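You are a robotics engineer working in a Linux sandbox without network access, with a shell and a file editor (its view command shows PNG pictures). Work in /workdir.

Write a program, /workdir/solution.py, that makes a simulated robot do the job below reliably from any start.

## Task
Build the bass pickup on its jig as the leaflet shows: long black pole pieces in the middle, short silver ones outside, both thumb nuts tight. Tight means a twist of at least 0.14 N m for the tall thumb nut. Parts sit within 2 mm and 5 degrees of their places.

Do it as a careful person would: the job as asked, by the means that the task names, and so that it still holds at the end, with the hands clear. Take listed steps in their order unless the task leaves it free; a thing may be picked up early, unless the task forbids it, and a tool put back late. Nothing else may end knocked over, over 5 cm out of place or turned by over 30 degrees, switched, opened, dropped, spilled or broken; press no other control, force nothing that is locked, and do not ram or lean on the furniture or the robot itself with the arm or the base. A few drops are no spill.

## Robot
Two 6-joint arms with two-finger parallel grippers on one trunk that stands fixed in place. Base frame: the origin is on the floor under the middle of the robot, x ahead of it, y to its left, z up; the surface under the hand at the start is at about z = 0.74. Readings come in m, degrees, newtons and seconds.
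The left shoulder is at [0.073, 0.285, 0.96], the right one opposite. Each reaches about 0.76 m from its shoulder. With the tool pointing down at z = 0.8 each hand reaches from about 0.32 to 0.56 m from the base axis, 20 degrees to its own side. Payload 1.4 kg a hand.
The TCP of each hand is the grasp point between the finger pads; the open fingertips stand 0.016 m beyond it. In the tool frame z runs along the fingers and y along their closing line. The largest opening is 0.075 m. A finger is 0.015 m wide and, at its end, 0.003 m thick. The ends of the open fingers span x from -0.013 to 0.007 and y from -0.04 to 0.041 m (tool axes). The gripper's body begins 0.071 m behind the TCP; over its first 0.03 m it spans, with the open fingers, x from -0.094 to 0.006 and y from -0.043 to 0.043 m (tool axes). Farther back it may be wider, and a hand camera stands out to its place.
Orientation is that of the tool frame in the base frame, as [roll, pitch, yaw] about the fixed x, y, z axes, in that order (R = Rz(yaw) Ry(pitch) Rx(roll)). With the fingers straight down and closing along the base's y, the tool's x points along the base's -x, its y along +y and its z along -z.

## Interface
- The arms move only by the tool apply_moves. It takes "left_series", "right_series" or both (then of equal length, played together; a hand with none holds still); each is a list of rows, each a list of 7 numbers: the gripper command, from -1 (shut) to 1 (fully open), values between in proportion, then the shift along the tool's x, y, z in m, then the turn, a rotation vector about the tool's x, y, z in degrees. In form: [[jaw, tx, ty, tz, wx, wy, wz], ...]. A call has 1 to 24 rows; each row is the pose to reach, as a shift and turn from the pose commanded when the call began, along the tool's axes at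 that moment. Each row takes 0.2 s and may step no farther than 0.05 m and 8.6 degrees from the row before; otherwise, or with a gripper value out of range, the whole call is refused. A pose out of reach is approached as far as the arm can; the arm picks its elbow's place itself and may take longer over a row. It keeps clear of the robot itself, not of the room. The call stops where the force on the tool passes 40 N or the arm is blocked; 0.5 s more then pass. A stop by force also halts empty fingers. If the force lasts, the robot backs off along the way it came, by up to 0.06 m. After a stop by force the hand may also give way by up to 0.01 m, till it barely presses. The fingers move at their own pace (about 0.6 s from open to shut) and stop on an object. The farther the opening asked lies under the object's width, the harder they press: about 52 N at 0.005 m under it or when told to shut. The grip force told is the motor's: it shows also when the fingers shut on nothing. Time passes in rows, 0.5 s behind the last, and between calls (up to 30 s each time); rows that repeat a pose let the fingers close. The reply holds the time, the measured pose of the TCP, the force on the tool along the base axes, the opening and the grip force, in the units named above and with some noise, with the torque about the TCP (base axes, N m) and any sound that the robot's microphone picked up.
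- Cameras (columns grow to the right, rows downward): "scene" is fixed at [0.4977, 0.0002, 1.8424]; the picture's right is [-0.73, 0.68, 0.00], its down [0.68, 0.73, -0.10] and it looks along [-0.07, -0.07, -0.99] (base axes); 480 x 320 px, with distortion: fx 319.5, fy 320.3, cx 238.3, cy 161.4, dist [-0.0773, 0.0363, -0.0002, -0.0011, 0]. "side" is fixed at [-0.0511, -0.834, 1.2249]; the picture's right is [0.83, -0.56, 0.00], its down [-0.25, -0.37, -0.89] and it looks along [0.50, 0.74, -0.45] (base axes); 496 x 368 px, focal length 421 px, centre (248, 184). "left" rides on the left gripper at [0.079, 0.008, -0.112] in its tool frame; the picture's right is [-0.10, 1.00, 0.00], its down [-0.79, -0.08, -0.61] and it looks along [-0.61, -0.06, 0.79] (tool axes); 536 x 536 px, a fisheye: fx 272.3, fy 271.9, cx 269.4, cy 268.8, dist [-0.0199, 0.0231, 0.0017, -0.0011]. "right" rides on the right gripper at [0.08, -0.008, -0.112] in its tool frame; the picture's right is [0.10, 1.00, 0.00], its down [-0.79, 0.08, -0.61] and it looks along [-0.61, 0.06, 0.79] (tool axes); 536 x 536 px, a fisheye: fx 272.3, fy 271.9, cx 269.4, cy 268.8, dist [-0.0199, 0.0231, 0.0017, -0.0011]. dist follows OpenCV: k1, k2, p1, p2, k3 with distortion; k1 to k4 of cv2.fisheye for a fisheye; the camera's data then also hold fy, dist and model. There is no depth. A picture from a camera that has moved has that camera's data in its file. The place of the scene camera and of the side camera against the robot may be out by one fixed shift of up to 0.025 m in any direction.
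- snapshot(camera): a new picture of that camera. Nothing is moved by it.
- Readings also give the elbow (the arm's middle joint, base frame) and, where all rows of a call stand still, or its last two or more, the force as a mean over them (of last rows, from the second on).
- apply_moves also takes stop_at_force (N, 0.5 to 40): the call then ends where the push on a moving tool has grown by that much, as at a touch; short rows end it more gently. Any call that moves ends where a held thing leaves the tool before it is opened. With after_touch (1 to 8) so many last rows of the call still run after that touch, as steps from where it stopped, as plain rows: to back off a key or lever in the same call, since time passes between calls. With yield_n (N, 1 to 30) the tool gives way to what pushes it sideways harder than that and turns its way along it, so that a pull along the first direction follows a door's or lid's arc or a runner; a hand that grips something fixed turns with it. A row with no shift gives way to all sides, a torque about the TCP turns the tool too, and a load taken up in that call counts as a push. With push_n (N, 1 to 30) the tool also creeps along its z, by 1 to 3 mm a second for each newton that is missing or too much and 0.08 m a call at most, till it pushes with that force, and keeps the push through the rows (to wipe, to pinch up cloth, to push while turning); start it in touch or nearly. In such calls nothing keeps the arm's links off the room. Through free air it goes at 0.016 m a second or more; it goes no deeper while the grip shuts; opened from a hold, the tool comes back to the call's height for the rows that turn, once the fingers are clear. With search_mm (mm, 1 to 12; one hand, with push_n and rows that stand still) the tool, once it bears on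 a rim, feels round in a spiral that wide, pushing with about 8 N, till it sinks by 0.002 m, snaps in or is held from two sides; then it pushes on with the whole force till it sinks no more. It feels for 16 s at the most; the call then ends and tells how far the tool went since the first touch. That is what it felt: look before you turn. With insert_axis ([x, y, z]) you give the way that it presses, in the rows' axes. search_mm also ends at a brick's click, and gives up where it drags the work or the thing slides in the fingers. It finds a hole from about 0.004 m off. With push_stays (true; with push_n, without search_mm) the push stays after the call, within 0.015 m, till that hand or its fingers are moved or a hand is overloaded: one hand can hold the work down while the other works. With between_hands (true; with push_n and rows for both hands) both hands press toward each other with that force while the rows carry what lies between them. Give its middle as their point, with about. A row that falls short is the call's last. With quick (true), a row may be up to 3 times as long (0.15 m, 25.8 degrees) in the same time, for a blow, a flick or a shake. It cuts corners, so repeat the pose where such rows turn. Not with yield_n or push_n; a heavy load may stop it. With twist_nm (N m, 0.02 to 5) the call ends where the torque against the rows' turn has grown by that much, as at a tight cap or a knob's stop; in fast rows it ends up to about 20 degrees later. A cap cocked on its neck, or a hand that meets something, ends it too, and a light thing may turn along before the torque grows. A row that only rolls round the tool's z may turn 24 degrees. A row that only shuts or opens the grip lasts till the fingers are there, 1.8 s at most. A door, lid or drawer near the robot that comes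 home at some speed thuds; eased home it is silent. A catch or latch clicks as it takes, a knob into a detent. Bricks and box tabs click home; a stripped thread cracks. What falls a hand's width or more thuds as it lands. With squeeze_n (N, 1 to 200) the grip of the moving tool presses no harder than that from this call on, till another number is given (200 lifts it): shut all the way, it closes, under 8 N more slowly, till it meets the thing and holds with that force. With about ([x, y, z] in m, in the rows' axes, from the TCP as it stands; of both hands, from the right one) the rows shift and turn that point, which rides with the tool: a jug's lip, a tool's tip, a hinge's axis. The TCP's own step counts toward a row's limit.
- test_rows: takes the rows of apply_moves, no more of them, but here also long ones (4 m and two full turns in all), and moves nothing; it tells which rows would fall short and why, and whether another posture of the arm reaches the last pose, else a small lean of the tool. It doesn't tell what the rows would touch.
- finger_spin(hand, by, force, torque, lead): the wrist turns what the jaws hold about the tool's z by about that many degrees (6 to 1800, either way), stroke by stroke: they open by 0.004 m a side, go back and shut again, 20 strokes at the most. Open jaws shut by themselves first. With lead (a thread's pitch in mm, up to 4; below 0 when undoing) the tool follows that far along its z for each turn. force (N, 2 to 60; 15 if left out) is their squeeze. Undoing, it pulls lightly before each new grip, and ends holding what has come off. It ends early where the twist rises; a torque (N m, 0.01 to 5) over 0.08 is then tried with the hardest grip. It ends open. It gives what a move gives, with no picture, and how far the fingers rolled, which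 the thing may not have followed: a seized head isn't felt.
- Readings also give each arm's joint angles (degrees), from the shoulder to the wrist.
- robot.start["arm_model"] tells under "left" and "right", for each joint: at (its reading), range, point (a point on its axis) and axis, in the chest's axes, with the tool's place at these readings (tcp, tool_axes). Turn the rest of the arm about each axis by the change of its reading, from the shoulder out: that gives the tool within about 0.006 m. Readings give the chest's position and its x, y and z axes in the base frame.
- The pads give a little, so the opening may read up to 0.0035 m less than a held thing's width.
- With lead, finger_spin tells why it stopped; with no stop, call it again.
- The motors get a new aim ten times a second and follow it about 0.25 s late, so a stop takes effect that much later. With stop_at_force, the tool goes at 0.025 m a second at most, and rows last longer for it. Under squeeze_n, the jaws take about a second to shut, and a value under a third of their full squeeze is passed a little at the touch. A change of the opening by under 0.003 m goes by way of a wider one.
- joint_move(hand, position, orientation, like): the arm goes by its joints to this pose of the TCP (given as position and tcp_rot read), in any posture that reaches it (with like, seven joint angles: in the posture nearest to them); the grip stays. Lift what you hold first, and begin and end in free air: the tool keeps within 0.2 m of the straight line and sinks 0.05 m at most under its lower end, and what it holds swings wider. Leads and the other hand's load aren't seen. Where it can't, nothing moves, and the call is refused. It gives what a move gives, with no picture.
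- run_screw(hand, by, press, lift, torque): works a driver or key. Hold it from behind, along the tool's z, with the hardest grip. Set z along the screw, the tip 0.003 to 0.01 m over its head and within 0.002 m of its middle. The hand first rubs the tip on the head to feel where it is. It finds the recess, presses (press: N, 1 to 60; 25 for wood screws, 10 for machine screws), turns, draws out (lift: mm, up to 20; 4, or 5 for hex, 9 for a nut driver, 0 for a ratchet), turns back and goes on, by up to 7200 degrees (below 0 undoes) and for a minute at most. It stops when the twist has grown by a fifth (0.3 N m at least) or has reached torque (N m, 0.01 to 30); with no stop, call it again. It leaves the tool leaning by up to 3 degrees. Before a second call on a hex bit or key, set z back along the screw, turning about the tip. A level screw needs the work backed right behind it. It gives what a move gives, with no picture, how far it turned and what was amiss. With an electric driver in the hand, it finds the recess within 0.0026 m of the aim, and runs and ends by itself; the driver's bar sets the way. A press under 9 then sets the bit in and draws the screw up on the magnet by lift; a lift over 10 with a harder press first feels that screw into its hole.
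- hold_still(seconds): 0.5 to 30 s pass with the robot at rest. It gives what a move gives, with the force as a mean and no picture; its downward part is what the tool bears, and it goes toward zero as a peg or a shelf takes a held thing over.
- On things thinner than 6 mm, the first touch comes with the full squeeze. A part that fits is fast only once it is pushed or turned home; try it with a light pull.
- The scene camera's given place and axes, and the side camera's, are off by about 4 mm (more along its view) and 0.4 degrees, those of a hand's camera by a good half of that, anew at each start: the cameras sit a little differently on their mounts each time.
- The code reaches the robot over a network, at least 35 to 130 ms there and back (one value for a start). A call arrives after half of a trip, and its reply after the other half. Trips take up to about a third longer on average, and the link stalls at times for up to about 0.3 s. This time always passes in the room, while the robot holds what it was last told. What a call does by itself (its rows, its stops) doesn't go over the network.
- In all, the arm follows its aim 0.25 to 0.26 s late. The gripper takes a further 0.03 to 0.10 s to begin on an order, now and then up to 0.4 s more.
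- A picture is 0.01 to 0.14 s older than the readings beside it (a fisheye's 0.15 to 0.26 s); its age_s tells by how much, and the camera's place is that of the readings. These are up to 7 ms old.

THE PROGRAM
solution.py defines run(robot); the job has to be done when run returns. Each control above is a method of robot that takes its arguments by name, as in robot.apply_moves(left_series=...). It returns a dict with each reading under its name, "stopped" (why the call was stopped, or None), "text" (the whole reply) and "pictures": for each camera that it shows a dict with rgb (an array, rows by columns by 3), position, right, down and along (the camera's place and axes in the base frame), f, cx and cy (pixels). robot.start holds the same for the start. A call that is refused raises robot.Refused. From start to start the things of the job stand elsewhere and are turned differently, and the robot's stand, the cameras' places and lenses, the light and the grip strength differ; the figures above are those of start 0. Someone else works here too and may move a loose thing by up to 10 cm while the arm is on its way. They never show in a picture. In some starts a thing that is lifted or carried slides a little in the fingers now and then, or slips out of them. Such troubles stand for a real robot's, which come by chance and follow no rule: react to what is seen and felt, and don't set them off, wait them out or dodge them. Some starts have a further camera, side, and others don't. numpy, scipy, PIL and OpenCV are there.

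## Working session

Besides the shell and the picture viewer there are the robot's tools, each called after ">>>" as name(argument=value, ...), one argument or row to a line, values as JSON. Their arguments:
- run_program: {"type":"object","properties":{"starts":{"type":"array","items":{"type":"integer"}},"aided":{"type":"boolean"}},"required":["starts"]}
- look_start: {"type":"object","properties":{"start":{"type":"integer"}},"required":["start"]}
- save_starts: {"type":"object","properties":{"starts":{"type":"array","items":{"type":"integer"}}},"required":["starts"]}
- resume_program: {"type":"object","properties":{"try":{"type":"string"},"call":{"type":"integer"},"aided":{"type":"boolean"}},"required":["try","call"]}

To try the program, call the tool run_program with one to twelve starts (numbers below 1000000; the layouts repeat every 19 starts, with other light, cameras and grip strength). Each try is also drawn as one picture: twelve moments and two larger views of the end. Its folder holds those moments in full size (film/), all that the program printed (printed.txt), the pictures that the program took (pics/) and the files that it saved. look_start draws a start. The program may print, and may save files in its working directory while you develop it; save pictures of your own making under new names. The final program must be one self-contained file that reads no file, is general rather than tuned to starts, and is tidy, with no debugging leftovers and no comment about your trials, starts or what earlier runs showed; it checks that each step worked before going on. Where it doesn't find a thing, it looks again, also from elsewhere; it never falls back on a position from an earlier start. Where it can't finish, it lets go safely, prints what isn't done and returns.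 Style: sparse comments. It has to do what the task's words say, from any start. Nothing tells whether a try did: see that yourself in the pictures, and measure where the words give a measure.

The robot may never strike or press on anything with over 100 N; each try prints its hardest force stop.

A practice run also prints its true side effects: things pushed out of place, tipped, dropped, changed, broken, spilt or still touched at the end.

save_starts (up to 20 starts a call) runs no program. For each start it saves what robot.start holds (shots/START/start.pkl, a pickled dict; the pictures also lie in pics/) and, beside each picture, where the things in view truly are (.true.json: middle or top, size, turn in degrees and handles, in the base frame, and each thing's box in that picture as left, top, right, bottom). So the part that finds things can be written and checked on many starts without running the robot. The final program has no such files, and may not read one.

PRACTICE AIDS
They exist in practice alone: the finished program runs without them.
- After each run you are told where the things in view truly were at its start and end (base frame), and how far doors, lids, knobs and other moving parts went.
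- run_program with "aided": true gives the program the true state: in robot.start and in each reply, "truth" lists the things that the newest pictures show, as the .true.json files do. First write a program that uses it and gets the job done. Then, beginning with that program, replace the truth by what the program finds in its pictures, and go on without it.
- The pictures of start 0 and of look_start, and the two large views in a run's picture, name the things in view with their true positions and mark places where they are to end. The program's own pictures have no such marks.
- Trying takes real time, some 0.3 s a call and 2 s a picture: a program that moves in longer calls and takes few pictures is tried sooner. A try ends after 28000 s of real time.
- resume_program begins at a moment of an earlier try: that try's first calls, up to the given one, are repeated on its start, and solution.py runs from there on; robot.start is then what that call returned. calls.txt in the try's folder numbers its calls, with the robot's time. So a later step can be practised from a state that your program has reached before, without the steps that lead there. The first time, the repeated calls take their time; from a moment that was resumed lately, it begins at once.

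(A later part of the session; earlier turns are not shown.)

```bash
cd /workdir; cat src/c_view.py src/d_world.py
```

```text
# ---------------------------------------------------------------- pictures

class View:
    """A picture with its lens; T is the camera's pose in the room."""

    def __init__(self, picture):
        self.rgb = np.asarray(picture["rgb"], np.float32)
        self.focal = np.array([picture["f"], picture.get("fy", picture["f"])])
        self.centre = np.array([picture["cx"], picture["cy"]])
        self.dist = np.r_[picture.get("dist", []), np.zeros(5)]
        self.fisheye = picture.get("model") == "fisheye"
        u, _, vt = np.linalg.svd(np.array([picture["right"], picture["down"], picture["along"]], float).T)
        self.T = frame(picture["position"], u @ vt)
        self.slopes = {}

    def lens(self, p):
        x, y, z, k = p[..., 0], p[..., 1], p[..., 2], self.dist
        if self.fisheye:
            r = np.hypot(x, y) + 1e-12
            a = np.arctan2(r, z)
            s = a * a
            scale = a * (1 + s * (k[0] + s * (k[1] + s * (k[2] + s * k[3])))) / r
            return np.stack([x * scale, y * scale], -1) * self.focal + self.centre
        z = np.maximum(z, 1e-3)
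        x, y = x / z, y / z
        s = x * x + y * y
        scale = 1 + s * (k[0] + s * (k[1] + s * k[4]))
        u = x * scale + 2 * k[2] * x * y + k[3] * (s + 2 * x * x)
        v = y * scale + 2 * k[3] * x * y + k[2] * (s + 2 * y * y)
        return np.stack([u, v], -1) * self.focal + self.centre

    def rays(self, uv):
        x = (uv - self.centre) / self.focal
        a = np.linalg.norm(x, axis=-1, keepdims=True)
        return np.concatenate([unit(x) * np.sin(a), np.cos(a)], -1)

    def within(self, uv, border=4):
        rows, cols = self.rgb.shape[:2]
        ok = (uv >= border).all(-1) & (uv[..., 0] < cols - 1 - border) & (uv[..., 1] < rows - 1 - border)
        if self.fisheye:
            ok &= np.linalg.norm(uv - self.centre, axis=-1) < 1.1 * self.focal[0] - border
        return ok

    def sample(self, uv, image=None, how=cv2.INTER_CUBIC):
        image = self.rgb if image is None else image
        return cv2.remap(image, np.ascontiguousarray(uv, np.float32), None, how, borderMode=cv2.BORDER_REPLICATE)

    def slope(self, blur):
        """The colour gradient's tensor, scaled so that all clear edges count alike."""
        if blur not in self.slopes:
            image = cv2.GaussianBlur(np.sqrt(self.rgb + 8), (0, 0), blur)
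            gx, gy = (cv2.Sobel(image, -1, *d, ksize=1) for d in ((1, 0), (0, 1)))
            xx, xy, yy = (cv2.transform(a * b, np.ones((1, 3))) for a, b in ((gx, gx), (gx, gy), (gy, gy)))
            self.slopes[blur] = np.dstack([xx, xy, yy]) / (xx + yy + (0.9 / blur) ** 2)[..., None]
        return self.slopes[blur]


class Outline:
    """The edge points of a shape that a picture can show, in the shape's own frame."""

    def __init__(self, view, shape, pose, screens=()):
        """pose takes the shape to the camera; screens are (shape, pose in the camera) that may hide it."""
        self.view = view
        p, t, out = shape.edges(inv(pose)[:3, 3])
        probe = apply(pose, p + out * 0.12 * MM)
        keep = view.within(view.lens(probe))
        for other, T in screens:
            back = inv(T)
            keep[keep] = ~other.blocks(apply(back, probe[keep]), back[:3, 3], 0.8 * MM * isinstance(other, Jaws))
        self.p, self.t = p[keep], t[keep]

    def project(self, pose):
        """Pixels, their normals, and how the pixels move with a twist of the shape."""
        p, e = apply(pose, self.p), 1e-5
        uv = self.view.lens(p)
        by_shift = np.stack([self.view.lens(p + e * pose[:3, k]) - uv for k in range(3)], -1) / e
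        by_turn = np.cross(self.p[:, None, :], by_shift)
        t = unit(np.einsum("nij,nj->ni", by_shift, self.t))
        return uv, np.c_[t[:, 1], -t[:, 0]], np.concatenate([by_shift, by_turn], -1)

    def reach(self, pose, cov):
        """How many pixels the edges may be off."""
        J = self.project(pose)[2]
        return np.sqrt(np.einsum("nia,ab,nib->", J, cov, J) / len(J))

    def search(self, pose, cov, tries):
        """The pose within cov whose edges lie best on the picture's, by narrowing random search."""
        uv, n, J = self.project(pose)
        pick = RNG.permutation(len(uv))[:220]
        uv, n, J = uv[pick], n[pick], J[pick]
        weights = np.c_[n[:, 0] ** 2, 2 * n[:, 0] * n[:, 1], n[:, 1] ** 2].astype(np.float32)
        root = np.linalg.cholesky(cov)
        J = J @ root
        reach, axes = np.linalg.eigh(np.einsum("nia,nib->ab", J, J) / len(uv))
        reach = np.sqrt(np.maximum(reach, 1e-9))
        J = (J @ axes).reshape(-1, 6).T.astype(np.float32)
        x = RNG.normal(size=(tries, 6)) * 1.2
        x[0] = 0
        for blur in (3.0, 3.0, 2.0, 2.0, 1.2, 1.2, 1.2):
            if blur > 1.2 and reach[-1] < blur:
                continue
            at = uv.astype(np.float32) + (x.astype(np.float32) @ J).reshape(len(x), -1, 2)
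            score = np.einsum("hnk,nk->h", self.view.sample(at, self.view.slope(blur), cv2.INTER_LINEAR), weights)
            score = score / len(uv) - 0.004 * (x ** 2).sum(1)
            best = x[np.argsort(-score)[:int(tries / 100 * blur)]]
            noise = RNG.normal(size=(tries // 3, 6)) * np.minimum(0.5 * blur / reach, 0.6)
            x = np.vstack([best, best[RNG.integers(len(best), size=len(noise))] + noise])
        return pose @ twist(root @ axes @ x[0])

    def profiles(self, uv, n, reach):
        """Offsets along the normals and the sharp edges' strength at each."""
        s = np.arange(-reach - 0.5, reach + 0.51, 0.25)
        line = uv[:, None] + s[None, :, None] * n[:, None]
        t = np.c_[-n[:, 1], n[:, 0]][:, None]
        colour = sum(self.view.sample(line + k * t) for k in (-0.8, 0, 0.8)) / 3
        step = np.linalg.norm(colour[:, 4:] - colour[:, :-4], axis=-1)
        return s[2:-2], step / np.sqrt(colour[:, 2:-2].mean(-1).clip(0) + 30)

    def peaks(self, uv, n, reach):
        s, g = self.profiles(uv, n, reach)
        a, b, c = g[:, :-2], g[:, 1:-1], g[:, 2:]
        top = (b > a) & (b >= c)
        where = s[1:-1] + 0.125 * (a - c) / np.where(top, a - 2 * b + c, -1)
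        strength = np.where(top, b * b / (b * b + 1.0), 0) * (b / (g.max(1, keepdims=True) + 1e-6)) ** 0.5
        order = np.argsort(-strength, 1)[:, :3]
        return np.take_along_axis(where, order, 1), np.take_along_axis(strength, order, 1)

    def refine(self, pose, prior, cov, widths):
        """Draws the edges onto the picture's. Gives the pose, its covariance and each point's weight."""
        uv, n, J = self.project(pose)
        J = np.einsum("ni,nia->na", n, J)
        where, strength = self.peaks(uv, n, 2 * widths[0])
        info, offset, x = np.linalg.inv(cov), untwist(inv(prior) @ pose), np.zeros(6)
        rows = np.arange(len(uv))
        for width in np.repeat(widths, 2):
            w = strength * np.exp(-0.5 * ((where - (J @ x)[:, None]) / width) ** 2)
            k = w.argmax(1)
            w, target = w[rows, k], where[rows, k]
            A = J.T * w / EDGE_NOISE ** 2
            x = np.linalg.solve(A @ J + info, A @ target - info @ offset)
        self.weight, self.miss = w, target - J @ x
        return pose @ twist(x), np.linalg.inv(A @ J + info), w


EDGE_NOISE = 1.0
RNG = np.random.default_rng(0)


Match = collections.namedtuple("Match", "pose cov quality outline")


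def fit(view, shape, prior, cov, screens=(), tries=1200, guess=None):
    """The shape's pose in the camera, its covariance, and the share of its edges that were found."""
    pose = prior if guess is None else guess
    for stage in range(4):
        outline = Outline(view, shape, pose, screens)
        if len(outline.p) < 12:
            return Match(prior, cov, 0.0, outline)
        if stage < 2:
            reach = outline.reach(pose, cov)
            if reach > (1.0, 6.0)[stage]:
                pose = outline.search(pose, cov * (1, 3 / reach)[stage] ** 2, int(tries * np.clip(reach / 5, 0.4, 4)))
        else:
            pose, after, weight = outline.refine(pose, prior, cov, ((2, 1.4, 1, 0.7, 0.5), (1, 0.7, 0.5, 0.4))[stage - 2])
    return Match(pose, after, float(weight.mean()), outline)


class Template:
    """The edges that a part shows from above when it rests in one way, for a search over the table."""

    def __init__(self, shape, rest, height, cell, yaws=(0, 180)):
        self.rest, self.z, self.cell = rest, height * MM, cell * MM
        p, t, _ = shape.edges(apply(inv(rest), UP * 5))
        p, t = apply(rest, p), t @ rest[:3, :3].T
        keep = (np.abs(t[:, 2]) < 0.5) & (np.abs(p[:, 2] - self.z) < 8 * MM)
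        self.p = p[keep, :2] / self.cell
        way = np.exp(2j * np.arctan2(t[keep, 0], -t[keep, 1]))
        weight = 1 / (1 + 0.9 * (way * way.mean().conj()).real)
        self.taps = way.conj() * weight / weight.sum()
        self.half = int(np.linalg.norm(self.p, axis=1).max()) + 2
        self.yaws = np.arange(*yaws, 1.7 / self.half / DEG)

    def field(self, view, mask, xs, ys, lift):
        """The picture's edge directions on a grid at the template's height, and how well it shows each cell."""
        camera = view.camera().T
        grid = np.stack(np.broadcast_arrays(xs[:, None], ys, TABLE + self.z + lift * MM), -1)
        p = apply(inv(camera), grid).astype(np.float32)
        uv = view.lens(p)
        image = cv2.GaussianBlur(np.sqrt(view.sample(uv, how=cv2.INTER_LINEAR) + 8), (0, 0), 0.8)
        gx, gy = (cv2.Sobel(image, -1, *d, ksize=1) for d in ((0, 1), (1, 0)))
        xx, xy, yy = (cv2.transform(a * b, np.ones((1, 3))) for a, b in ((gx, gx), (gx, gy), (gy, gy)))
        near = 0.25 ** 2 / np.einsum("ijk,ijk->ij", p, p)
        weight = view.sample(uv, mask, cv2.INTER_LINEAR) * near ** 3 * ((camera[2, 3] - TABLE) / 0.25) ** 3
        return (xx - yy + 2j * xy) / (xx + yy + 0.15) * weight, weight

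    def spots(self, views, masks, box, count, blur=0.7, lift=0):
        """The best places within the box (x0, x1, y0, y1), as (score, frame)."""
        pad = self.half * self.cell
        xs, ys = (np.arange(a - pad, b + pad + self.cell, self.cell) for a, b in (box[:2], box[2:]))
        size = fft.next_fast_len(len(xs)), fft.next_fast_len(len(ys))
        field, weight = np.zeros(size, np.complex64), np.full(size, 0.01, np.float32)
        for view, mask in zip(views, masks):
            camera = view.camera().T
            i, j = (np.flatnonzero(np.abs(axis - camera[k, 3]) < 1.3 * (camera[2, 3] - TABLE) + 0.05)
                    for k, axis in enumerate((xs, ys)))
            if min(len(i), len(j)) > 4:
                f, w = self.field(view, mask, xs[i], ys[j], lift)
                field[i[0]:i[-1] + 1, j[0]:j[-1] + 1] += f
                weight[i[0]:i[-1] + 1, j[0]:j[-1] + 1] += w
        spectrum = ndimage.fourier_gaussian(fft.fft2(field / weight), blur)
        best, turned = np.full(size, -1, np.float32), np.zeros(size, np.float32)
        for yaw in self.yaws:
            kernel = np.zeros(size, np.complex64)
            i, j = np.round(self.p @ rot("z", yaw)[:2, :2].T).astype(int).T
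            np.add.at(kernel, (-i, -j), self.taps * np.exp(-2j * yaw * DEG))
            score = fft.ifft2(spectrum * fft.fft2(kernel)).real
            turned[score > best] = yaw
            best = np.maximum(best, score)
        inner = np.s_[self.half:len(xs) - self.half, self.half:len(ys) - self.half]
        best, turned, found = best[inner].copy(), turned[inner], []
        for _ in range(count):
            i, j = np.unravel_index(best.argmax(), best.shape)
            T = frame((xs[i + self.half], ys[j + self.half], TABLE + lift * MM), rot("z", turned[i, j]))
            found.append((float(best[i, j]), T @ self.rest))
            cv2.circle(best, (int(j), int(i)), max(6, self.half // 2), -1, -1)
        return found


def lying(radius, length, slope=0.0):
    """A round part on its side; the radius is that of its lower end."""
    T = frame(UP * radius * MM * np.cos(slope * DEG), rot("y", 90 - slope))
    return shifted(T, [-length * MM / 2, 0, 0])


def templates(kind, *rests):
    return kind, [Template(SHAPES[kind], *rest) for rest in rests]


TEMPLATES = dict([
    templates("jig", (place(), JIG_TOP, 3, (55, 125))),
    templates("leaflet", (frame(UP * 0.132, rot("x", 70)), 0, 5, (-125, -55))),
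    templates("tray", (place(), 7, 3, (0, 360))),
    templates("rack", (place(), 12, 2.5)),
    templates("shell", (place(), 21.5, 2.5)),
    templates("plate", (place(), 3, 2.5)),
    templates("coil", (place(), 12.6, 2)),
    templates("bar", (place(), 6, 2)),
    templates("spacer", (place(), 6, 1.5)),
    templates("nut", (place(), 28.5, 1.5, (0, 1)), (lying(5.75, 28.5, 12.6), 9, 2, (0, 360))),
    templates("long pole", (place(), 27.5, 1.5, (0, 1)), (lying(4.75, 28), 5, 1.5)),
    templates("short pole", (place(), 24.5, 1.5, (0, 1)), (lying(4.75, 25), 5, 1.5))])


# ---------------------------------------------------------------- what is known

STATES = 312
PICTURE_ERROR = spread(0.06, 0.06, 0.05, 0.04)


class Pose:
    """A frame, and how it changes with the errors of all that is estimated."""

    def __init__(self, T, H):
        self.T, self.H = T, H

    def __matmul__(self, other):
        if isinstance(other, Pose):
            return Pose(self.T @ other.T, adjoint(inv(other.T)) @ self.H + other.H)
        return Pose(self.T @ other, adjoint(inv(other)) @ self.H)

    def inv(self):
        return Pose(inv(self.T), -adjoint(self.T) @ self.H)


def known(T):
    return Pose(T, np.zeros((6, STATES)))


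def along_sight(thing, seen, most):
    """The blur of a picture's edges makes a small thing seem nearer or farther than it is."""
    sight = thing.shape.middle - inv(seen)[:3, 3]
    error = unit(sight) * min(most * MM, sight @ sight / (450 * thing.shape.high[0]))
    return np.outer(*[np.r_[error, 0, 0, 0]] * 2)


def picture_error(thing, seen):
    return PICTURE_ERROR + along_sight(thing, seen, 9) * (thing.shape.high[0] < 0.03)


class World:
    """One Kalman filter over the arms' errors, the cameras' mounts and the things' poses."""

    def __init__(self):
        self.P = np.zeros((STATES, STATES))
        self.owners, self.things, self.refuted, self.used = [], [], [], 0
        self.cameras = collections.deque(Frame(self, np.eye(4), np.zeros((6, 6))) for _ in range(16))
        self.free = [Thing(self) for _ in range(26)]

    def allot(self, owner, cov):
        at = slice(self.used, self.used + len(cov))
        self.used = at.stop
        self.P[at, at] = cov
        self.owners.append(owner)
        return at

    def cov(self, pose):
        return pose.H @ self.P @ pose.H.T

    def learn(self, pose, before, T, after):
        """The pose, so far known within before, is found to be T within after."""
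        gain = np.linalg.solve(before, pose.H @ self.P).T
        change = gain @ untwist(inv(pose.T) @ T)
        self.P -= gain @ (before - after) @ gain.T
        self.P = (self.P + self.P.T) / 2
        for owner in self.owners:
            owner.correct(change[owner.at])

    def assume(self, pose, T, cov):
        before = self.cov(pose) + PICTURE_ERROR * 0.01
        gain = before @ np.linalg.inv(before + cov)
        self.learn(pose, before, pose.T @ twist(gain @ untwist(inv(pose.T) @ T)), before - gain @ before)

    def keep(self, view):
        """Makes a picture usable after its arm has moved on."""
        camera = self.cameras[0]
        self.cameras.rotate()
        camera.put(view.camera(), 0.0)
        view.camera = lambda: camera.pose
        return view

    def add(self, kind, pose, cov, parent=None):
        thing = self.free.pop()
        thing.kind, thing.shape, thing.seat, thing.fresh = kind, SHAPES[kind], None, False
        thing.put(pose, cov, parent)
        self.things.append(thing)
        return thing

    def forget(self, thing):
        for child in [t for t in self.things if t.parent is thing]:
            self.forget(child)
        thing.put(known(np.eye(4)), 0.0)
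        self.things.remove(thing)
        self.free.append(thing)

    @contextlib.contextmanager
    def supposing(self):
        """What is learnt within is unlearnt afterwards."""
        P, states = self.P.copy(), [dict(vars(owner)) for owner in self.owners]
        things, free = list(self.things), list(self.free)
        yield
        self.P, self.things, self.free = P, things, free
        for owner, state in zip(self.owners, states):
            vars(owner).update(state)

    def all(self, *kinds):
        return [t for t in self.things if t.kind in kinds]

    def screens(self, camera, thing, T):
        """What may hide the thing at T in the camera."""
        back, centre = inv(camera.T), apply(T, thing.shape.middle)
        found = []
        for other in self.things:
            U = back @ other.T
            c = apply(U, other.shape.middle)
            if other is not thing and (
                    norm(unit(c) - unit(centre)) < 1.3 * (other.shape.radius / norm(c) + thing.shape.radius / norm(centre))):
                found.append((other.shape, U))
        return found

    def match(self, view, thing, slack=0.0, guess=None):
        seen = view.camera().inv() @ thing.pose
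        before = self.cov(seen) + picture_error(thing, seen.T) + slack
        screens = view.screens + self.screens(view.camera(), thing, seen.T)
        return seen, before, fit(view, thing.shape, seen.T, before, screens, guess=guess)

    def observe(self, view, thing, *slacks, least=0.35, gain=0.06, guess=None):
        """Corrects the estimate by the thing's edges; the slacks say how it may have moved. Gives the quality."""
        seen, before, best = self.match(view, thing, guess=guess)
        taken = None
        for slack in slacks:
            if best.quality < 0.72:
                wider = self.match(view, thing, slack)
                shown = min(1.0, (len(wider[2].outline.p) + 1) / (len(best.outline.p) + 1))
                if wider[2].quality * shown > max(best.quality + gain, least):
                    (seen, before, best), taken = wider, slack
        if best.quality < least:
            return best.quality
        if taken is not None:
            thing.loosen(taken)
        if (np.abs(untwist(inv(seen.T) @ best.pose)) > np.array([3, 3, 3, 1.5, 1.5, 1.5]) * UNITS).any():
            self.learn(seen, before, best.pose, before)
            seen = view.camera().inv() @ thing.pose
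            before = self.cov(seen) + picture_error(thing, seen.T)
            pose, after, _ = best.outline.refine(best.pose, seen.T, before, (0.7, 0.5, 0.4))
            best = best._replace(pose=pose, cov=after)
        self.learn(seen, before, best.pose, best.cov)
        return best.quality


class Frame:
    """An estimated frame: in the room, in a hand or on another thing."""

    def __init__(self, world, T, cov):
        self.world, self.local, self.parent = world, T, None
        self.at = world.allot(self, cov)

    def correct(self, change):
        self.local = self.local @ twist(change)

    @property
    def pose(self):
        own = known(self.local)
        own.H[:, self.at] = np.eye(6)
        return self.parent.pose @ own if self.parent else own

    @property
    def T(self):
        return self.parent.T @ self.local if self.parent else self.local

    def loosen(self, cov):
        self.world.P[self.at, self.at] += cov

    def put(self, pose, cov, parent=None):
        """From now on it is at this pose, give or take cov, and moves with its parent."""
        P = self.world.P
        pose = parent.pose.inv() @ pose if parent else pose
        across = pose.H @ P
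        own = across @ pose.H.T + cov
        P[self.at], P[:, self.at] = across, across.T
        P[self.at, self.at] = own
        self.local, self.parent = pose.T, parent


class Thing(Frame):
    def __init__(self, world):
        super().__init__(world, np.eye(4), np.zeros((6, 6)))
        self.kind = self.shape = self.seat = self.fresh = None

    @property
    def centre(self):
        return apply(self.T, self.shape.middle)
```

```bash
cd /workdir; cat src/e_arm.py src/f_plan.py
```

```text
# ---------------------------------------------------------------- the arms

LOWEST = np.array([-148, -88, 30, -88, 2, -118.0])
HIGHEST = np.array([173, 118, 175, 88, 178, 118.0])
WRIST = np.array([[0, 0, 1.0], [0, 1, 0], [-1, 0, 0]])
LINKS = [(0.02, 0, 0), (0, 0, 0.264), (0.245, 0, 0.06), (0.074, 0, 0), (0, 0, 0), (0.1663, 0, -0.044)]
BACKLASH = np.array([0.16, 0.04, 0.02, 0.02, 0.08, 0.1])
FRICTION = np.array([0.4, 1.0, 0.9, 0.6, 0.5, 0.6])
NUDGE_ERROR = np.array([0.06, 0.1, 0.15, 0.08, 0.08, 0.1])
# What to expect, and how surely: each joint's offset, its give under load and its backlash, then the shoulder's pose.
ARM_ERRORS = np.array([np.r_[0, 0.5, -0.6, 0.5, 0, 0, 0, -0.7, -0.5, -6.4, -1, 0, np.zeros(10), -0.74, 0],
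                       np.r_[0.5, 0.6, 0.6, 2.4, 1.7, 2.4, 0.01, 0.5, 1, 1.7, 2, 1, BACKLASH, 20, 20, 20, 0.25, 0.3, 0.01]])
SUBSETS = np.array(list(itertools.product((0, 1), repeat=6)), float)


def shoulder(side):
    return np.array([0.06, -0.3 * side, 0.96])


def forward(side, q):
    """The tool's frame, and its twist for a degree of each joint."""
    axes = np.array([(0, 0, side), (0, 1, 0), (0, 1, 0), (0, 1, 0), (0, 0, -side), (side, 0, 0)], float)
    R, p, lines = np.eye(3), shoulder(side), []
    for axis, angle, link in zip(axes, q - np.array([0, 0, 90, 0, 90, 0]), LINKS):
        lines.append(np.r_[p, R @ axis])
        R = R @ turn(axis * angle * DEG)
        p = p + R @ link
    R, lines = R @ WRIST, np.array(lines)
    return frame(p, R), np.c_[np.cross(lines[:, 3:], p - lines[:, :3]) @ R, lines[:, 3:] @ R].T * DEG


def inverse(side, T):
    """Joint angles for one or many tool frames. Out of reach, the elbow comes out straight."""
    R = T[..., :3, :3]
    w = T[..., :3, 3] - R @ [0.044, 0, 0.1663] - shoulder(side)
    a = np.arctan2(w[..., 1], w[..., 0])
    c, s = np.cos(a)[..., None], np.sin(a)[..., None]
    M = R @ WRIST.T
    ahead, across = c * M[..., 0, :] + s * M[..., 1, :], c * M[..., 1, :] - s * M[..., 0, :]
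    pitch = np.arctan2(-M[..., 2, 0], ahead[..., 0])
    x, z = np.hypot(w[..., 0], w[..., 1]) - 0.02 - 0.074 * np.cos(pitch), w[..., 2] + 0.074 * np.sin(pitch)
    d, upper, lower = np.hypot(x, z), 0.264, np.hypot(0.245, 0.06)
    lift = np.pi / 2 - np.arctan2(z, x) - np.arccos(np.clip((upper ** 2 + d * d - lower ** 2) / (2 * upper * d), -1, 1))
    elbow = np.arccos(np.clip((d * d - upper ** 2 - lower ** 2) / (2 * upper * lower), -1, 1)) + np.arctan2(0.06, 0.245)
    return np.stack([side * a, lift, elbow, pitch - lift - elbow + np.pi / 2,
                     np.pi / 2 - side * np.arcsin(np.clip(across[..., 0], -1, 1)),
                     side * np.arctan2(-across[..., 2], across[..., 1])], -1) / DEG


def downward(yaw, pitch=0.0):
    """Fingers down, closing level, their tips leaning toward the yaw by the pitch."""
    return rot("z", yaw) @ rot("y", 180 - pitch)


def read_pose(reply, name):
    return frame(reply[name + "_position"], Rotation.from_euler("xyz", reply[name + "_tcp_rot"], degrees=True).as_matrix())


class Mishap(Exception):
    """A step went wrong and is to be tried again."""


class Arm:
    """Moves in true places; its joint readings are off by errors that the world's filter follows."""

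    def __init__(self, robot, world, name):
        self.robot, self.world, self.name, self.side = robot, world, name, SIDE[name]
        self.error = ARM_ERRORS[0].copy()
        self.at = world.allot(self, np.diag(ARM_ERRORS[1] ** 2))
        self.friction, self.extra = np.array([FRICTION, FRICTION]), np.zeros((2, 6))
        self.q, self.held, self.hold, self.opening, self.mounted = None, None, None, 0.075, False
        self.troubles = []
        ahead = frame((0.43, -0.3 * self.side, 0.8), downward(0))
        self.locate(inverse(self.side, ahead))
        world.assume(self.pose, shifted(ahead, [1.5 * MM, 0, 0]), sigmas(1.4, 1.2, 1.4, 99, 99, 99))
        self.q = None
        self.take(robot.start)
        self.sent = self.q.copy()
        view = View(robot.start["pictures"][name])
        self.mount = Frame(world, inv(read_pose(robot.start, name)) @ view.T, spread(2.3, 2.3, 0.15, 0.15))
        self.mount.parent = self

    def correct(self, change):
        self.error = self.error + change
        self.locate(self.q)

    def locate(self, q):
        self.q = q
        by_error = np.c_[np.eye(6), np.diag(self.load(q)), np.eye(6)]
        at_shoulder = frame(shoulder(self.side))
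        self.base = at_shoulder @ twist(self.error[18:] * UNITS) @ inv(at_shoulder)
        T, self.J = forward(self.side, q + by_error @ self.error[:18])
        self.T = self.base @ T
        self.pose = known(self.T)
        self.pose.H[:, self.at] = np.c_[self.J @ by_error, adjoint(inv(T) @ at_shoulder) * UNITS]

    def load(self, q):
        T, J = forward(self.side, q)
        return T[2, :3] @ (J[:3] + np.cross(J[3:].T, [0, 0, -0.1]).T) / DEG

    def take(self, reply):
        self.reply, self.width = reply, reply[self.name + "_gripper_width"]
        q = np.array(reply[self.name + "_joint angles"], float)[[0, 1, 3, 4, 5, 6]]
        T, J = forward(self.side, q)
        weight = 1 / (np.array([0.1] * 3 + [0.04] * 3) * UNITS)
        A = J * weight[:, None]
        q += np.linalg.solve(A.T @ A + np.eye(6) / 0.04 ** 2, A.T @ (untwist(inv(T) @ read_pose(reply, self.name)) * weight))
        if self.q is not None:
            moved, P, i = q - self.q, self.world.P, np.arange(self.at.start, self.at.stop)
            self.error[12:18] = np.clip(self.error[12:18] - moved * (np.abs(moved) > 0.06), -BACKLASH, BACKLASH)
            keep = np.where(np.abs(moved) > 2 * BACKLASH + 0.1, 0, 0.8)
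            P[i[12:18]] *= keep[:, None]
            P[:, i[12:18]] *= keep
            P[i[12:18], i[12:18]] += (0.3 * BACKLASH + 0.02) ** 2
            P[i[:6], i[:6]] += 0.006 ** 2 * (np.abs(moved) + np.abs(moved).mean())
        self.locate(q)

    def ideal(self, T):
        return inverse(self.side, inv(self.base) @ T)

    def angles(self, T):
        """The joint readings at which the tool truly is at T."""
        q = self.ideal(T)
        return q - self.error[:6] - self.error[6:12] * self.load(q)

    def margin(self, T):
        q = self.ideal(T) - self.error[:6]
        return np.minimum(q - LOWEST, HIGHEST - q).min(-1)

    def shunned(self, T):
        """A cost for frames like those at which something went wrong."""
        q = self.ideal(T)
        return sum(weight * np.exp(-((q - bad) ** 2).sum(-1) / 400) for bad, weight in self.troubles)

    def call(self, series, **options):
        reply = self.robot.apply_moves(**{self.name + "_series": series}, **options)
        self.take(reply)
        stopped = reply["stopped"]
        if "out of reach" in reply["text"]:
            self.troubles.append((self.sent - self.error[:6], 10))
            stopped = stopped or "a pose is out of reach"
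        if stopped:
            self.aim_anew()
        return stopped

    def aim_anew(self):
        """Rows count from the commanded pose, which is not known once a move has ended early."""
        self.sent = self.q.copy()
        for back in (0, 2, 5):
            q = np.clip(self.q - back * np.array([1, 0.4, 0, 0, 0, 0]), LOWEST + back, HIGHEST - back)
            T = forward(self.side, q)[0]
            with contextlib.suppress(self.robot.Refused):
                self.take(self.robot.joint_move(
                    hand=self.name, position=T[:3, 3].tolist(), like=np.insert(q, 2, 0).tolist(),
                    orientation=Rotation.from_matrix(T[:3, :3]).as_euler("xyz", degrees=True).tolist()))
                self.sent = q
                return

    def send(self, rows, opening=None, **options):
        """Sends joint angles, a row for each. Gives the reason if the robot stopped."""
        self.opening = self.opening if opening is None else opening
        rows = np.clip(rows, LOWEST - [0, 0, 12, 0, 0, 0], HIGHEST)
        way = [self.sent]
        for q in rows:
            x = untwist(inv(forward(self.side, way[-1])[0]) @ forward(self.side, q)[0])
            size = max(norm(x[:3]) / 0.048, norm(x[3:]) / (8.4 * DEG))
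            way += [q] if size < 1 else list(np.linspace(way[-1], q, int(np.abs(q - way[-1]).max() / 1.5) + 3)[1:])
        for i in range(1, len(way), 24):
            back = inv(forward(self.side, self.sent)[0])
            moves = [untwist(back @ forward(self.side, q)[0]) / np.array([1] * 3 + [DEG] * 3) for q in way[i:i + 24]]
            self.sent = way[i + len(moves) - 1]
            stopped = self.call([[self.jaw(), *map(float, move)] for move in moves], **options)
            if stopped:
                return stopped

    def jaw(self):
        return float(np.clip(self.opening / 0.0375 - 1, -1, 1))

    def play(self, rows, opening=None, **options):
        stopped = self.send(rows, opening, **options)
        if stopped:
            raise Mishap(stopped.split(";")[0])

    def steps(self, waypoints, speed=1.0):
        """Rows that lead through the waypoints, in steps that the robot takes."""
        way = np.array([self.sent, *waypoints])
        way = np.vstack([np.linspace(a, b, int(np.abs(b - a).max() / 3) + 2)[:-1] for a, b in zip(way, way[1:])] + [way[-1]])
        frames = [forward(self.side, q)[0] for q in way]
        x = np.array([untwist(inv(a) @ b) for a, b in zip(frames, frames[1:])])
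        cost = np.maximum(np.linalg.norm(x[:, :3], axis=1) / 0.042, np.linalg.norm(x[:, 3:], axis=1) / (8 * DEG)) / speed
        done = np.r_[0, np.cumsum(cost + 1e-9)]
        at = np.linspace(0, done[-1], int(done[-1]) + 2)[1:]
        return np.stack([np.interp(at, done, way[:, j]) for j in range(6)], 1)

    def drag(self, direction, extra=0.0):
        """How far the command has to lead for the joints to move."""
        ahead, back = self.friction + extra
        return np.where(direction > 0, ahead, -back) * (direction != 0)

    @staticmethod
    def lack(direction, short):
        """What each joint's lead lacked, in either direction."""
        return np.array([np.clip(sign * short, -0.4, 0.4) * (direction == sign) for sign in (1, -1)])

    def go(self, *frames, speed=1.0, opening=None, free=False):
        """Through the frames by the joints, leading each joint by its friction, which moves in free air teach."""
        goals = [self.angles(T) for T in frames]
        rows = self.steps(goals, speed)
        last = goals[-1] - (goals[-2] if len(goals) > 1 else self.q)
        direction = np.sign(last) * (np.abs(last) > 0.3)
        lead = goals[-1] + self.drag(direction) * 0.85
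        self.play([*rows[:-1], goals[-1], lead, lead, goals[-1]], opening)
        self.extra *= 0.6
        if free:
            lack = self.lack(direction * (np.abs(last) > 2), goals[-1] - self.q)
            self.friction = np.clip(self.friction + 0.2 * lack, 0.6 * FRICTION, 1.5 * FRICTION)

    def line(self, T, speed=0.5, opening=None):
        x = untwist(inv(self.T) @ T)
        count = int(norm(x[:3]) / 0.015) + 1
        self.go(*[self.T @ twist(x * (i + 1) / count) for i in range(count)], speed=speed, opening=opening)

    def nudge(self, change):
        """Small joint moves: a short kick frees a joint from its friction for a moment."""
        direction = np.sign(change)
        change = change + (direction * BACKLASH + self.error[12:18]).clip(-2 * BACKLASH, 2 * BACKLASH) * (direction != 0)
        goal, drag, far = self.q + change, self.drag(direction, self.extra), np.abs(change) > 0.55
        kick = np.where(far, goal + 0.85 * drag, self.q + drag + 2.5 * change)
        rows = [*self.steps([np.where(far, kick, self.q)])] * int(far.any())
        self.play([*rows, kick, goal, goal])
        self.extra = np.clip(0.9 * self.extra + 0.5 * self.lack(direction, goal - self.q), -0.4 * FRICTION, 0.4 * FRICTION)

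    def best_nudge(self, miss, by_joint):
        """The joint moves that leave the least error, given that each moved joint lands a little off."""
        A = by_joint[None] * SUBSETS[:, None, :]
        size = (by_joint ** 2).sum(0)
        change = np.linalg.solve(A.transpose(0, 2, 1) @ A + np.diag(0.003 * size + 1e-6), (miss @ A)[..., None])[..., 0]
        left = ((change @ by_joint.T - miss) ** 2).sum(1)
        scatter = SUBSETS * NUDGE_ERROR ** 2 + np.minimum(0.35 * np.abs(change), 0.2) ** 2
        k = np.argmin(left + 0.6 * scatter @ size)
        return change[k] * SUBSETS[k]

    def miss(self, T):
        """The way to T in mm and degrees (along the pads, across them and up), and what each joint does to it."""
        across = unit(self.T[:3, 1] * [1, 1, 0])
        axes = np.kron(np.eye(2), np.array([np.cross(across, UP), across, UP]) @ self.T[:3, :3]) / UNITS[:, None]
        return axes @ untwist(inv(self.T) @ T), axes @ self.J

    def settle(self, T, tolerance, tries=6):
        for _ in range(tries):
            miss, J = self.miss(T)
            change = self.best_nudge(miss / tolerance, J / np.array(tolerance)[:, None])
            if (np.abs(miss) < tolerance).all() or not change.any():
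                return
            self.nudge(change)

    def grip(self, opening, **options):
        self.play([self.sent] * 2, opening, **options)

    def view(self, picture=None):
        view = View(picture or self.robot.snapshot(camera=self.name)["pictures"][self.name])
        view.camera = lambda: self.mount.pose
        view.screens = [(Jaws(self.width), inv(self.mount.local))]
        return view

    def find_mount(self, view):
        """The fingers in the picture tell where the camera sits on the hand."""
        seen = self.mount.pose.inv() @ self.pose
        before = self.world.cov(seen) + spread(0.25, 0.25, 0.05, 0.05)
        best = fit(view, Jaws(self.width), seen.T, before, tries=3000)
        self.mounted = best.quality > 0.6
        if self.mounted:
            self.world.learn(seen, before, best.pose, best.cov)


# ---------------------------------------------------------------- grips

FINGERTIPS = np.array([(x, 0, 15.5) for x in (6.5, -1)]) * MM
TRAVEL = 0.845
ROUND = ("long pole", "short pole", "nut")
ALL_ROUND = range(0, 360, 30)

# Where the fingers take a part, which ways they may close there, its width there, how high over its underside
# the fingertips stay, and how poor the grip is. A rough grip serves only to move the part on the table.
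Style = collections.namedtuple("Style", "at yaws width tip cost")
ROUGH = 1.5
STYLES = {
    "plate": [Style((39.5, 0), (0, 180), 34.5, 5.5, 0)] + [Style((39.5, y), ALL_ROUND, 2.5, 6, ROUGH) for y in (16, -16)],
    "spacer": [Style((0, 0), (0,), 8, 0.8, 0), Style((0, 0), (90,), 48, 0.8, 1)],
    "bar": [Style((0, 0), (0,), 21, 1, 0), Style((22, 0), (0, 180), 21, 1, ROUGH), Style((0, 0), (90,), 69, 1, 2)],
    "coil": [Style((0, 0), (0,), 20.7, 1.5, 0), Style((26, 0), (0, 180), 20.7, 1.5, ROUGH), Style((0, 0), (0,), 20.7, 6, ROUGH)],
    "long pole": [Style((0, 0), (0,), 9.5, 16.5, 0)],
    "short pole": [Style((0, 0), (0,), 9.5, 14.5, 0)],
    "shell": [Style((0, 0), (0,), 59.1, 7, 0), Style((30, 0), (0, 180), 59.1, 4, ROUGH), Style((0, 0), (0,), 59.1, 13.5, ROUGH)],
    "nut": [Style((0, 0), (0,), 20, 20.5, 0)],
}
Hold = collections.namedtuple("Hold", "style pad G")
Grip = collections.namedtuple("Grip", "cost arm hold like opening skew", defaults=[0])
Way = collections.namedtuple("Way", "cost take put")


def holds(kind):
    """The ways to hold a part; G is the tool in the part's frame, pad is the point of the tool that pinches."""
    pad = np.array([0.5 if kind in ROUND or kind == "plate" else 2.5, 0, 12]) * MM
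    for style, pitch in itertools.product(STYLES[kind], range(-50, 66, 5)):
        for yaw in style.yaws:
            R = downward(yaw, pitch)
            rise = ((pad - FINGERTIPS) @ R[2]).max()
            yield Hold(style, pad, frame(np.array([*style.at, style.tip]) * MM + UP * rise - R @ pad, R))


def likenesses(kind):
    """The turns after which a part looks the same."""
    turns = [place(yaw=yaw) for yaw in range(0, 360, 15 if kind in ROUND else 180)]
    flip = frame(2 * SHAPES[kind].middle, rot("x", 180))
    return np.array(turns + [flip @ T for T in turns if "pole" in kind])


def off_table(tools):
    """The tool frames, lifted where the fingertips would touch the table, and by how much."""
    lift = np.maximum(0, TABLE + 0.7 * MM - tools[..., 2, 3] - (tools[..., 2, :3] @ FINGERTIPS.T).min(-1))
    tools = tools.copy()
    tools[..., 2, 3] += lift
    return tools, lift


def hand_points(opening):
    """Points on the hand in the tool frame, and the room that each needs."""
    points = []
    for z, back, thick in ((15.5, -1, 2.6), (12, -5.5, 3.2), (8, -11, 3.9), (3, -15.5, 4.8), (-4, -22, 6), (-12, -29, 7.4),
                           (-26, -42, 13.5), (-42, -57, 20), (-56, -70, 27)):
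        for share, side in itertools.product(np.linspace(0, 1, 3 if z > 5 else 6), (1, -1)):
            for y in (0, thick + (2.6 - thick) * share * 0.7):
                points.append((6.5 + (back - 6.5) * share, side * (opening / 2 + y), z, max(0, 4 - z) * 0.08))
    points += [(x, y, z, 6) for x in np.linspace(-94, 6, 6) for y in np.linspace(-47, 47, 6) for z in (-60, -100)]
    points += [(x, y, -112, 6) for x in (25, 45) for y in (-12, 12)] + [(80, y, -112, 20) for y in (-8, 8)]
    points = np.array(points) * MM
    return points[:, :3], points[:, 3]


OPEN_HAND = hand_points(75)[0]


def room_for(points, need, things):
    """The least clearance, in mm, of points in the room from things given as (shape, frame)."""
    room = 0.03
    for shape, T in things:
        local = apply(inv(T), points)
        near = np.linalg.norm(local - shape.middle, axis=1) < shape.radius + 0.04
        if near.any():
            room = min(room, (shape.clearance(local[near]) - need[near]).min())
    return room / MM


def effort(arm, tools):
    """How ill the tool frames suit the arm; infinite where it can't come down to them."""
    tools, lift = off_table(tools)
    high = tools.copy()
    high[..., 2, 3] += 0.03
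    margin = np.minimum(arm.margin(tools), arm.margin(high))
    pitch, roll = np.arcsin(np.clip(-tools[..., 2, 0], -1, 1)) / DEG, np.arcsin(np.clip(tools[..., 2, 1], -1, 1)) / DEG
    stretch = np.maximum(0, 88 - arm.ideal(tools)[..., 2])
    cost = (np.maximum(0, 12 - margin) / 8) ** 2 + (stretch / 32) ** 2 + ((pitch - 5) / 35) ** 2 + (roll / 25) ** 2
    cost = cost + arm.shunned(tools)
    return np.where((margin > 1) & (lift < 3 * MM) & (tools[..., 2, 2] < -0.35), cost, np.inf)


class Planner:
    """Finds grips that take one part from place to place."""

    def __init__(self, world, arms, thing, skew=0):
        """With a skew, the fingers come down askew, and turn the part by so many degrees as they close."""
        self.arms, self.kind, self.shape, self.skew = arms, thing.kind, thing.shape, skew
        self.actual, self.start = thing.T, thing.T @ place(yaw=skew)
        self.others = [(t.shape, t.T) for t in world.things if t is not thing]
        self.holds = [hold for hold in holds(thing.kind) if not (skew and any(hold.style.at))]
        self.likes = likenesses(thing.kind)
        self.G = self.likes @ np.array([hold.G for hold in self.holds])[:, None]
        self.costs = np.array([hold.style.cost for hold in self.holds])

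    def efforts(self, arm, T, seated):
        cost = effort(arm, T @ self.G)
        if seated:
            cost[self.costs >= ROUGH] = np.inf
            if self.kind == "nut":
                cost = np.max([np.roll(cost, k, 1) for k in range(7)], 0)
        return cost

    def grip(self, arm, h, T, efforts, seated=False):
        """The best grip with this hold that has room, or None."""
        hold, best = self.holds[h], None
        skew = self.skew * (T is self.start)
        for k in np.argsort(efforts):
            if efforts[k] >= (best.cost if best else np.inf):
                break
            tool = off_table(T @ self.G[h, k])[0]
            for gap in (7, 4.5, 2.5 if seated else 3)[:1 if skew else 3]:
                opening = 75 if skew else min(hold.style.width + 2 * gap, 75)
                points, need = hand_points(opening)
                points = apply(tool, points)
                room = min(room_for(points + UP * 1.5 * MM, need, self.others),
                           room_for(points, need, [(self.shape, self.actual if skew else T)]) + (-1 if skew else 2),
                           (points[:, 2] - TABLE - need).min() / MM + 3.3)
                cost = efforts[k] + (max(0, 4 - room) / 2.5) ** 2 + (7 - gap) / (15 if seated else 5)
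                if room > 0.8 and (not best or cost < best.cost):
                    best = Grip(cost, arm, hold, self.likes[k], opening * MM, skew)
                if room >= 4:
                    break
        return best

    def grips(self, T, seated, count):
        """Some of the best grips at T."""
        found = []
        for arm in self.arms:
            efforts = self.efforts(arm, T, seated)
            order = [h for h in np.argsort(efforts.min(1) + self.costs) if efforts[h].min() < np.inf]
            found += itertools.islice(filter(None, (self.grip(arm, h, T, efforts[h], seated) for h in order)), count)
        return found

    def direct(self, T, goal, seated=True):
        """The best way from T to the goal without letting go, or None."""
        options, best = [], None
        for arm in self.arms:
            here, there = self.efforts(arm, T, False), self.efforts(arm, goal, seated)
            bounds = here.min(1) + there.min(1) + self.costs
            options += [(bounds[h], arm, h, here[h], there[h]) for h in np.flatnonzero(bounds < np.inf)]
        for bound, arm, h, here, there in sorted(options, key=lambda option: option[0]):
            if best and bound >= best.cost:
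                break
            take = self.grip(arm, h, T, here)
            put = take and self.grip(arm, h, goal, there, seated)
            if put and (not best or take.cost + put.cost + self.costs[h] < best.cost):
                best = Way(take.cost + put.cost + self.costs[h], take, put)
        return best

    def free_places(self):
        """Frames on the table where the part has room."""
        outline = self.shape.rims[::max(1, len(self.shape.rims) // 40), :3]
        places = np.array([frame((x, y, TABLE), rot("z", yaw)) for x in np.arange(0.26, 0.58, 0.025)
                           for y in np.arange(-0.45, 0.48, 0.025) for yaw in range(0, 1 if self.kind in ROUND else 180, 30)])
        points = np.einsum("vij,nj->vni", places[:, :3, :3], outline * [1, 1, 0]) + places[:, None, :3, 3]
        room = np.full(len(places), 0.04)
        for shape, T in self.others:
            near = np.linalg.norm(places[:, :3, 3] - T[:3, 3], axis=1) < shape.radius + self.shape.radius + 0.05
            room[near] = np.minimum(room[near], shape.clearance(apply(inv(T), points[near] + UP * 3 * MM)).min(1, initial=1))
        return places[room > 0.014], (0.04 - room[room > 0.014]) * 40

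    def least_effort(self, grips, places):
        costs = [effort(g.arm, places[:, None] @ self.likes @ g.hold.G).min(1) + g.cost + g.hold.style.cost for g in grips]
        return np.min(costs + [np.full(len(places), np.inf)], 0)

    def staged(self, T, goal):
        """A way to a place on the table from which there is a good one to the goal, as (cost, way, place), or None."""
        places, cost = self.free_places()
        cost = cost + self.least_effort(self.grips(T, False, 5), places) + self.least_effort(self.grips(goal, True, 4), places)
        cost += np.linalg.norm(places[:, :3, 3] - T[:3, 3], axis=1) * 2
        found = []
        for v in np.argsort(cost)[:30]:
            first = cost[v] < np.inf and len(found) < 4 and self.direct(T, places[v], False)
            second = first and self.direct(places[v], goal)
            if second:
                found.append((first.cost + second.cost, first, places[v]))
        return min(found, key=lambda option: option[0], default=None)
```

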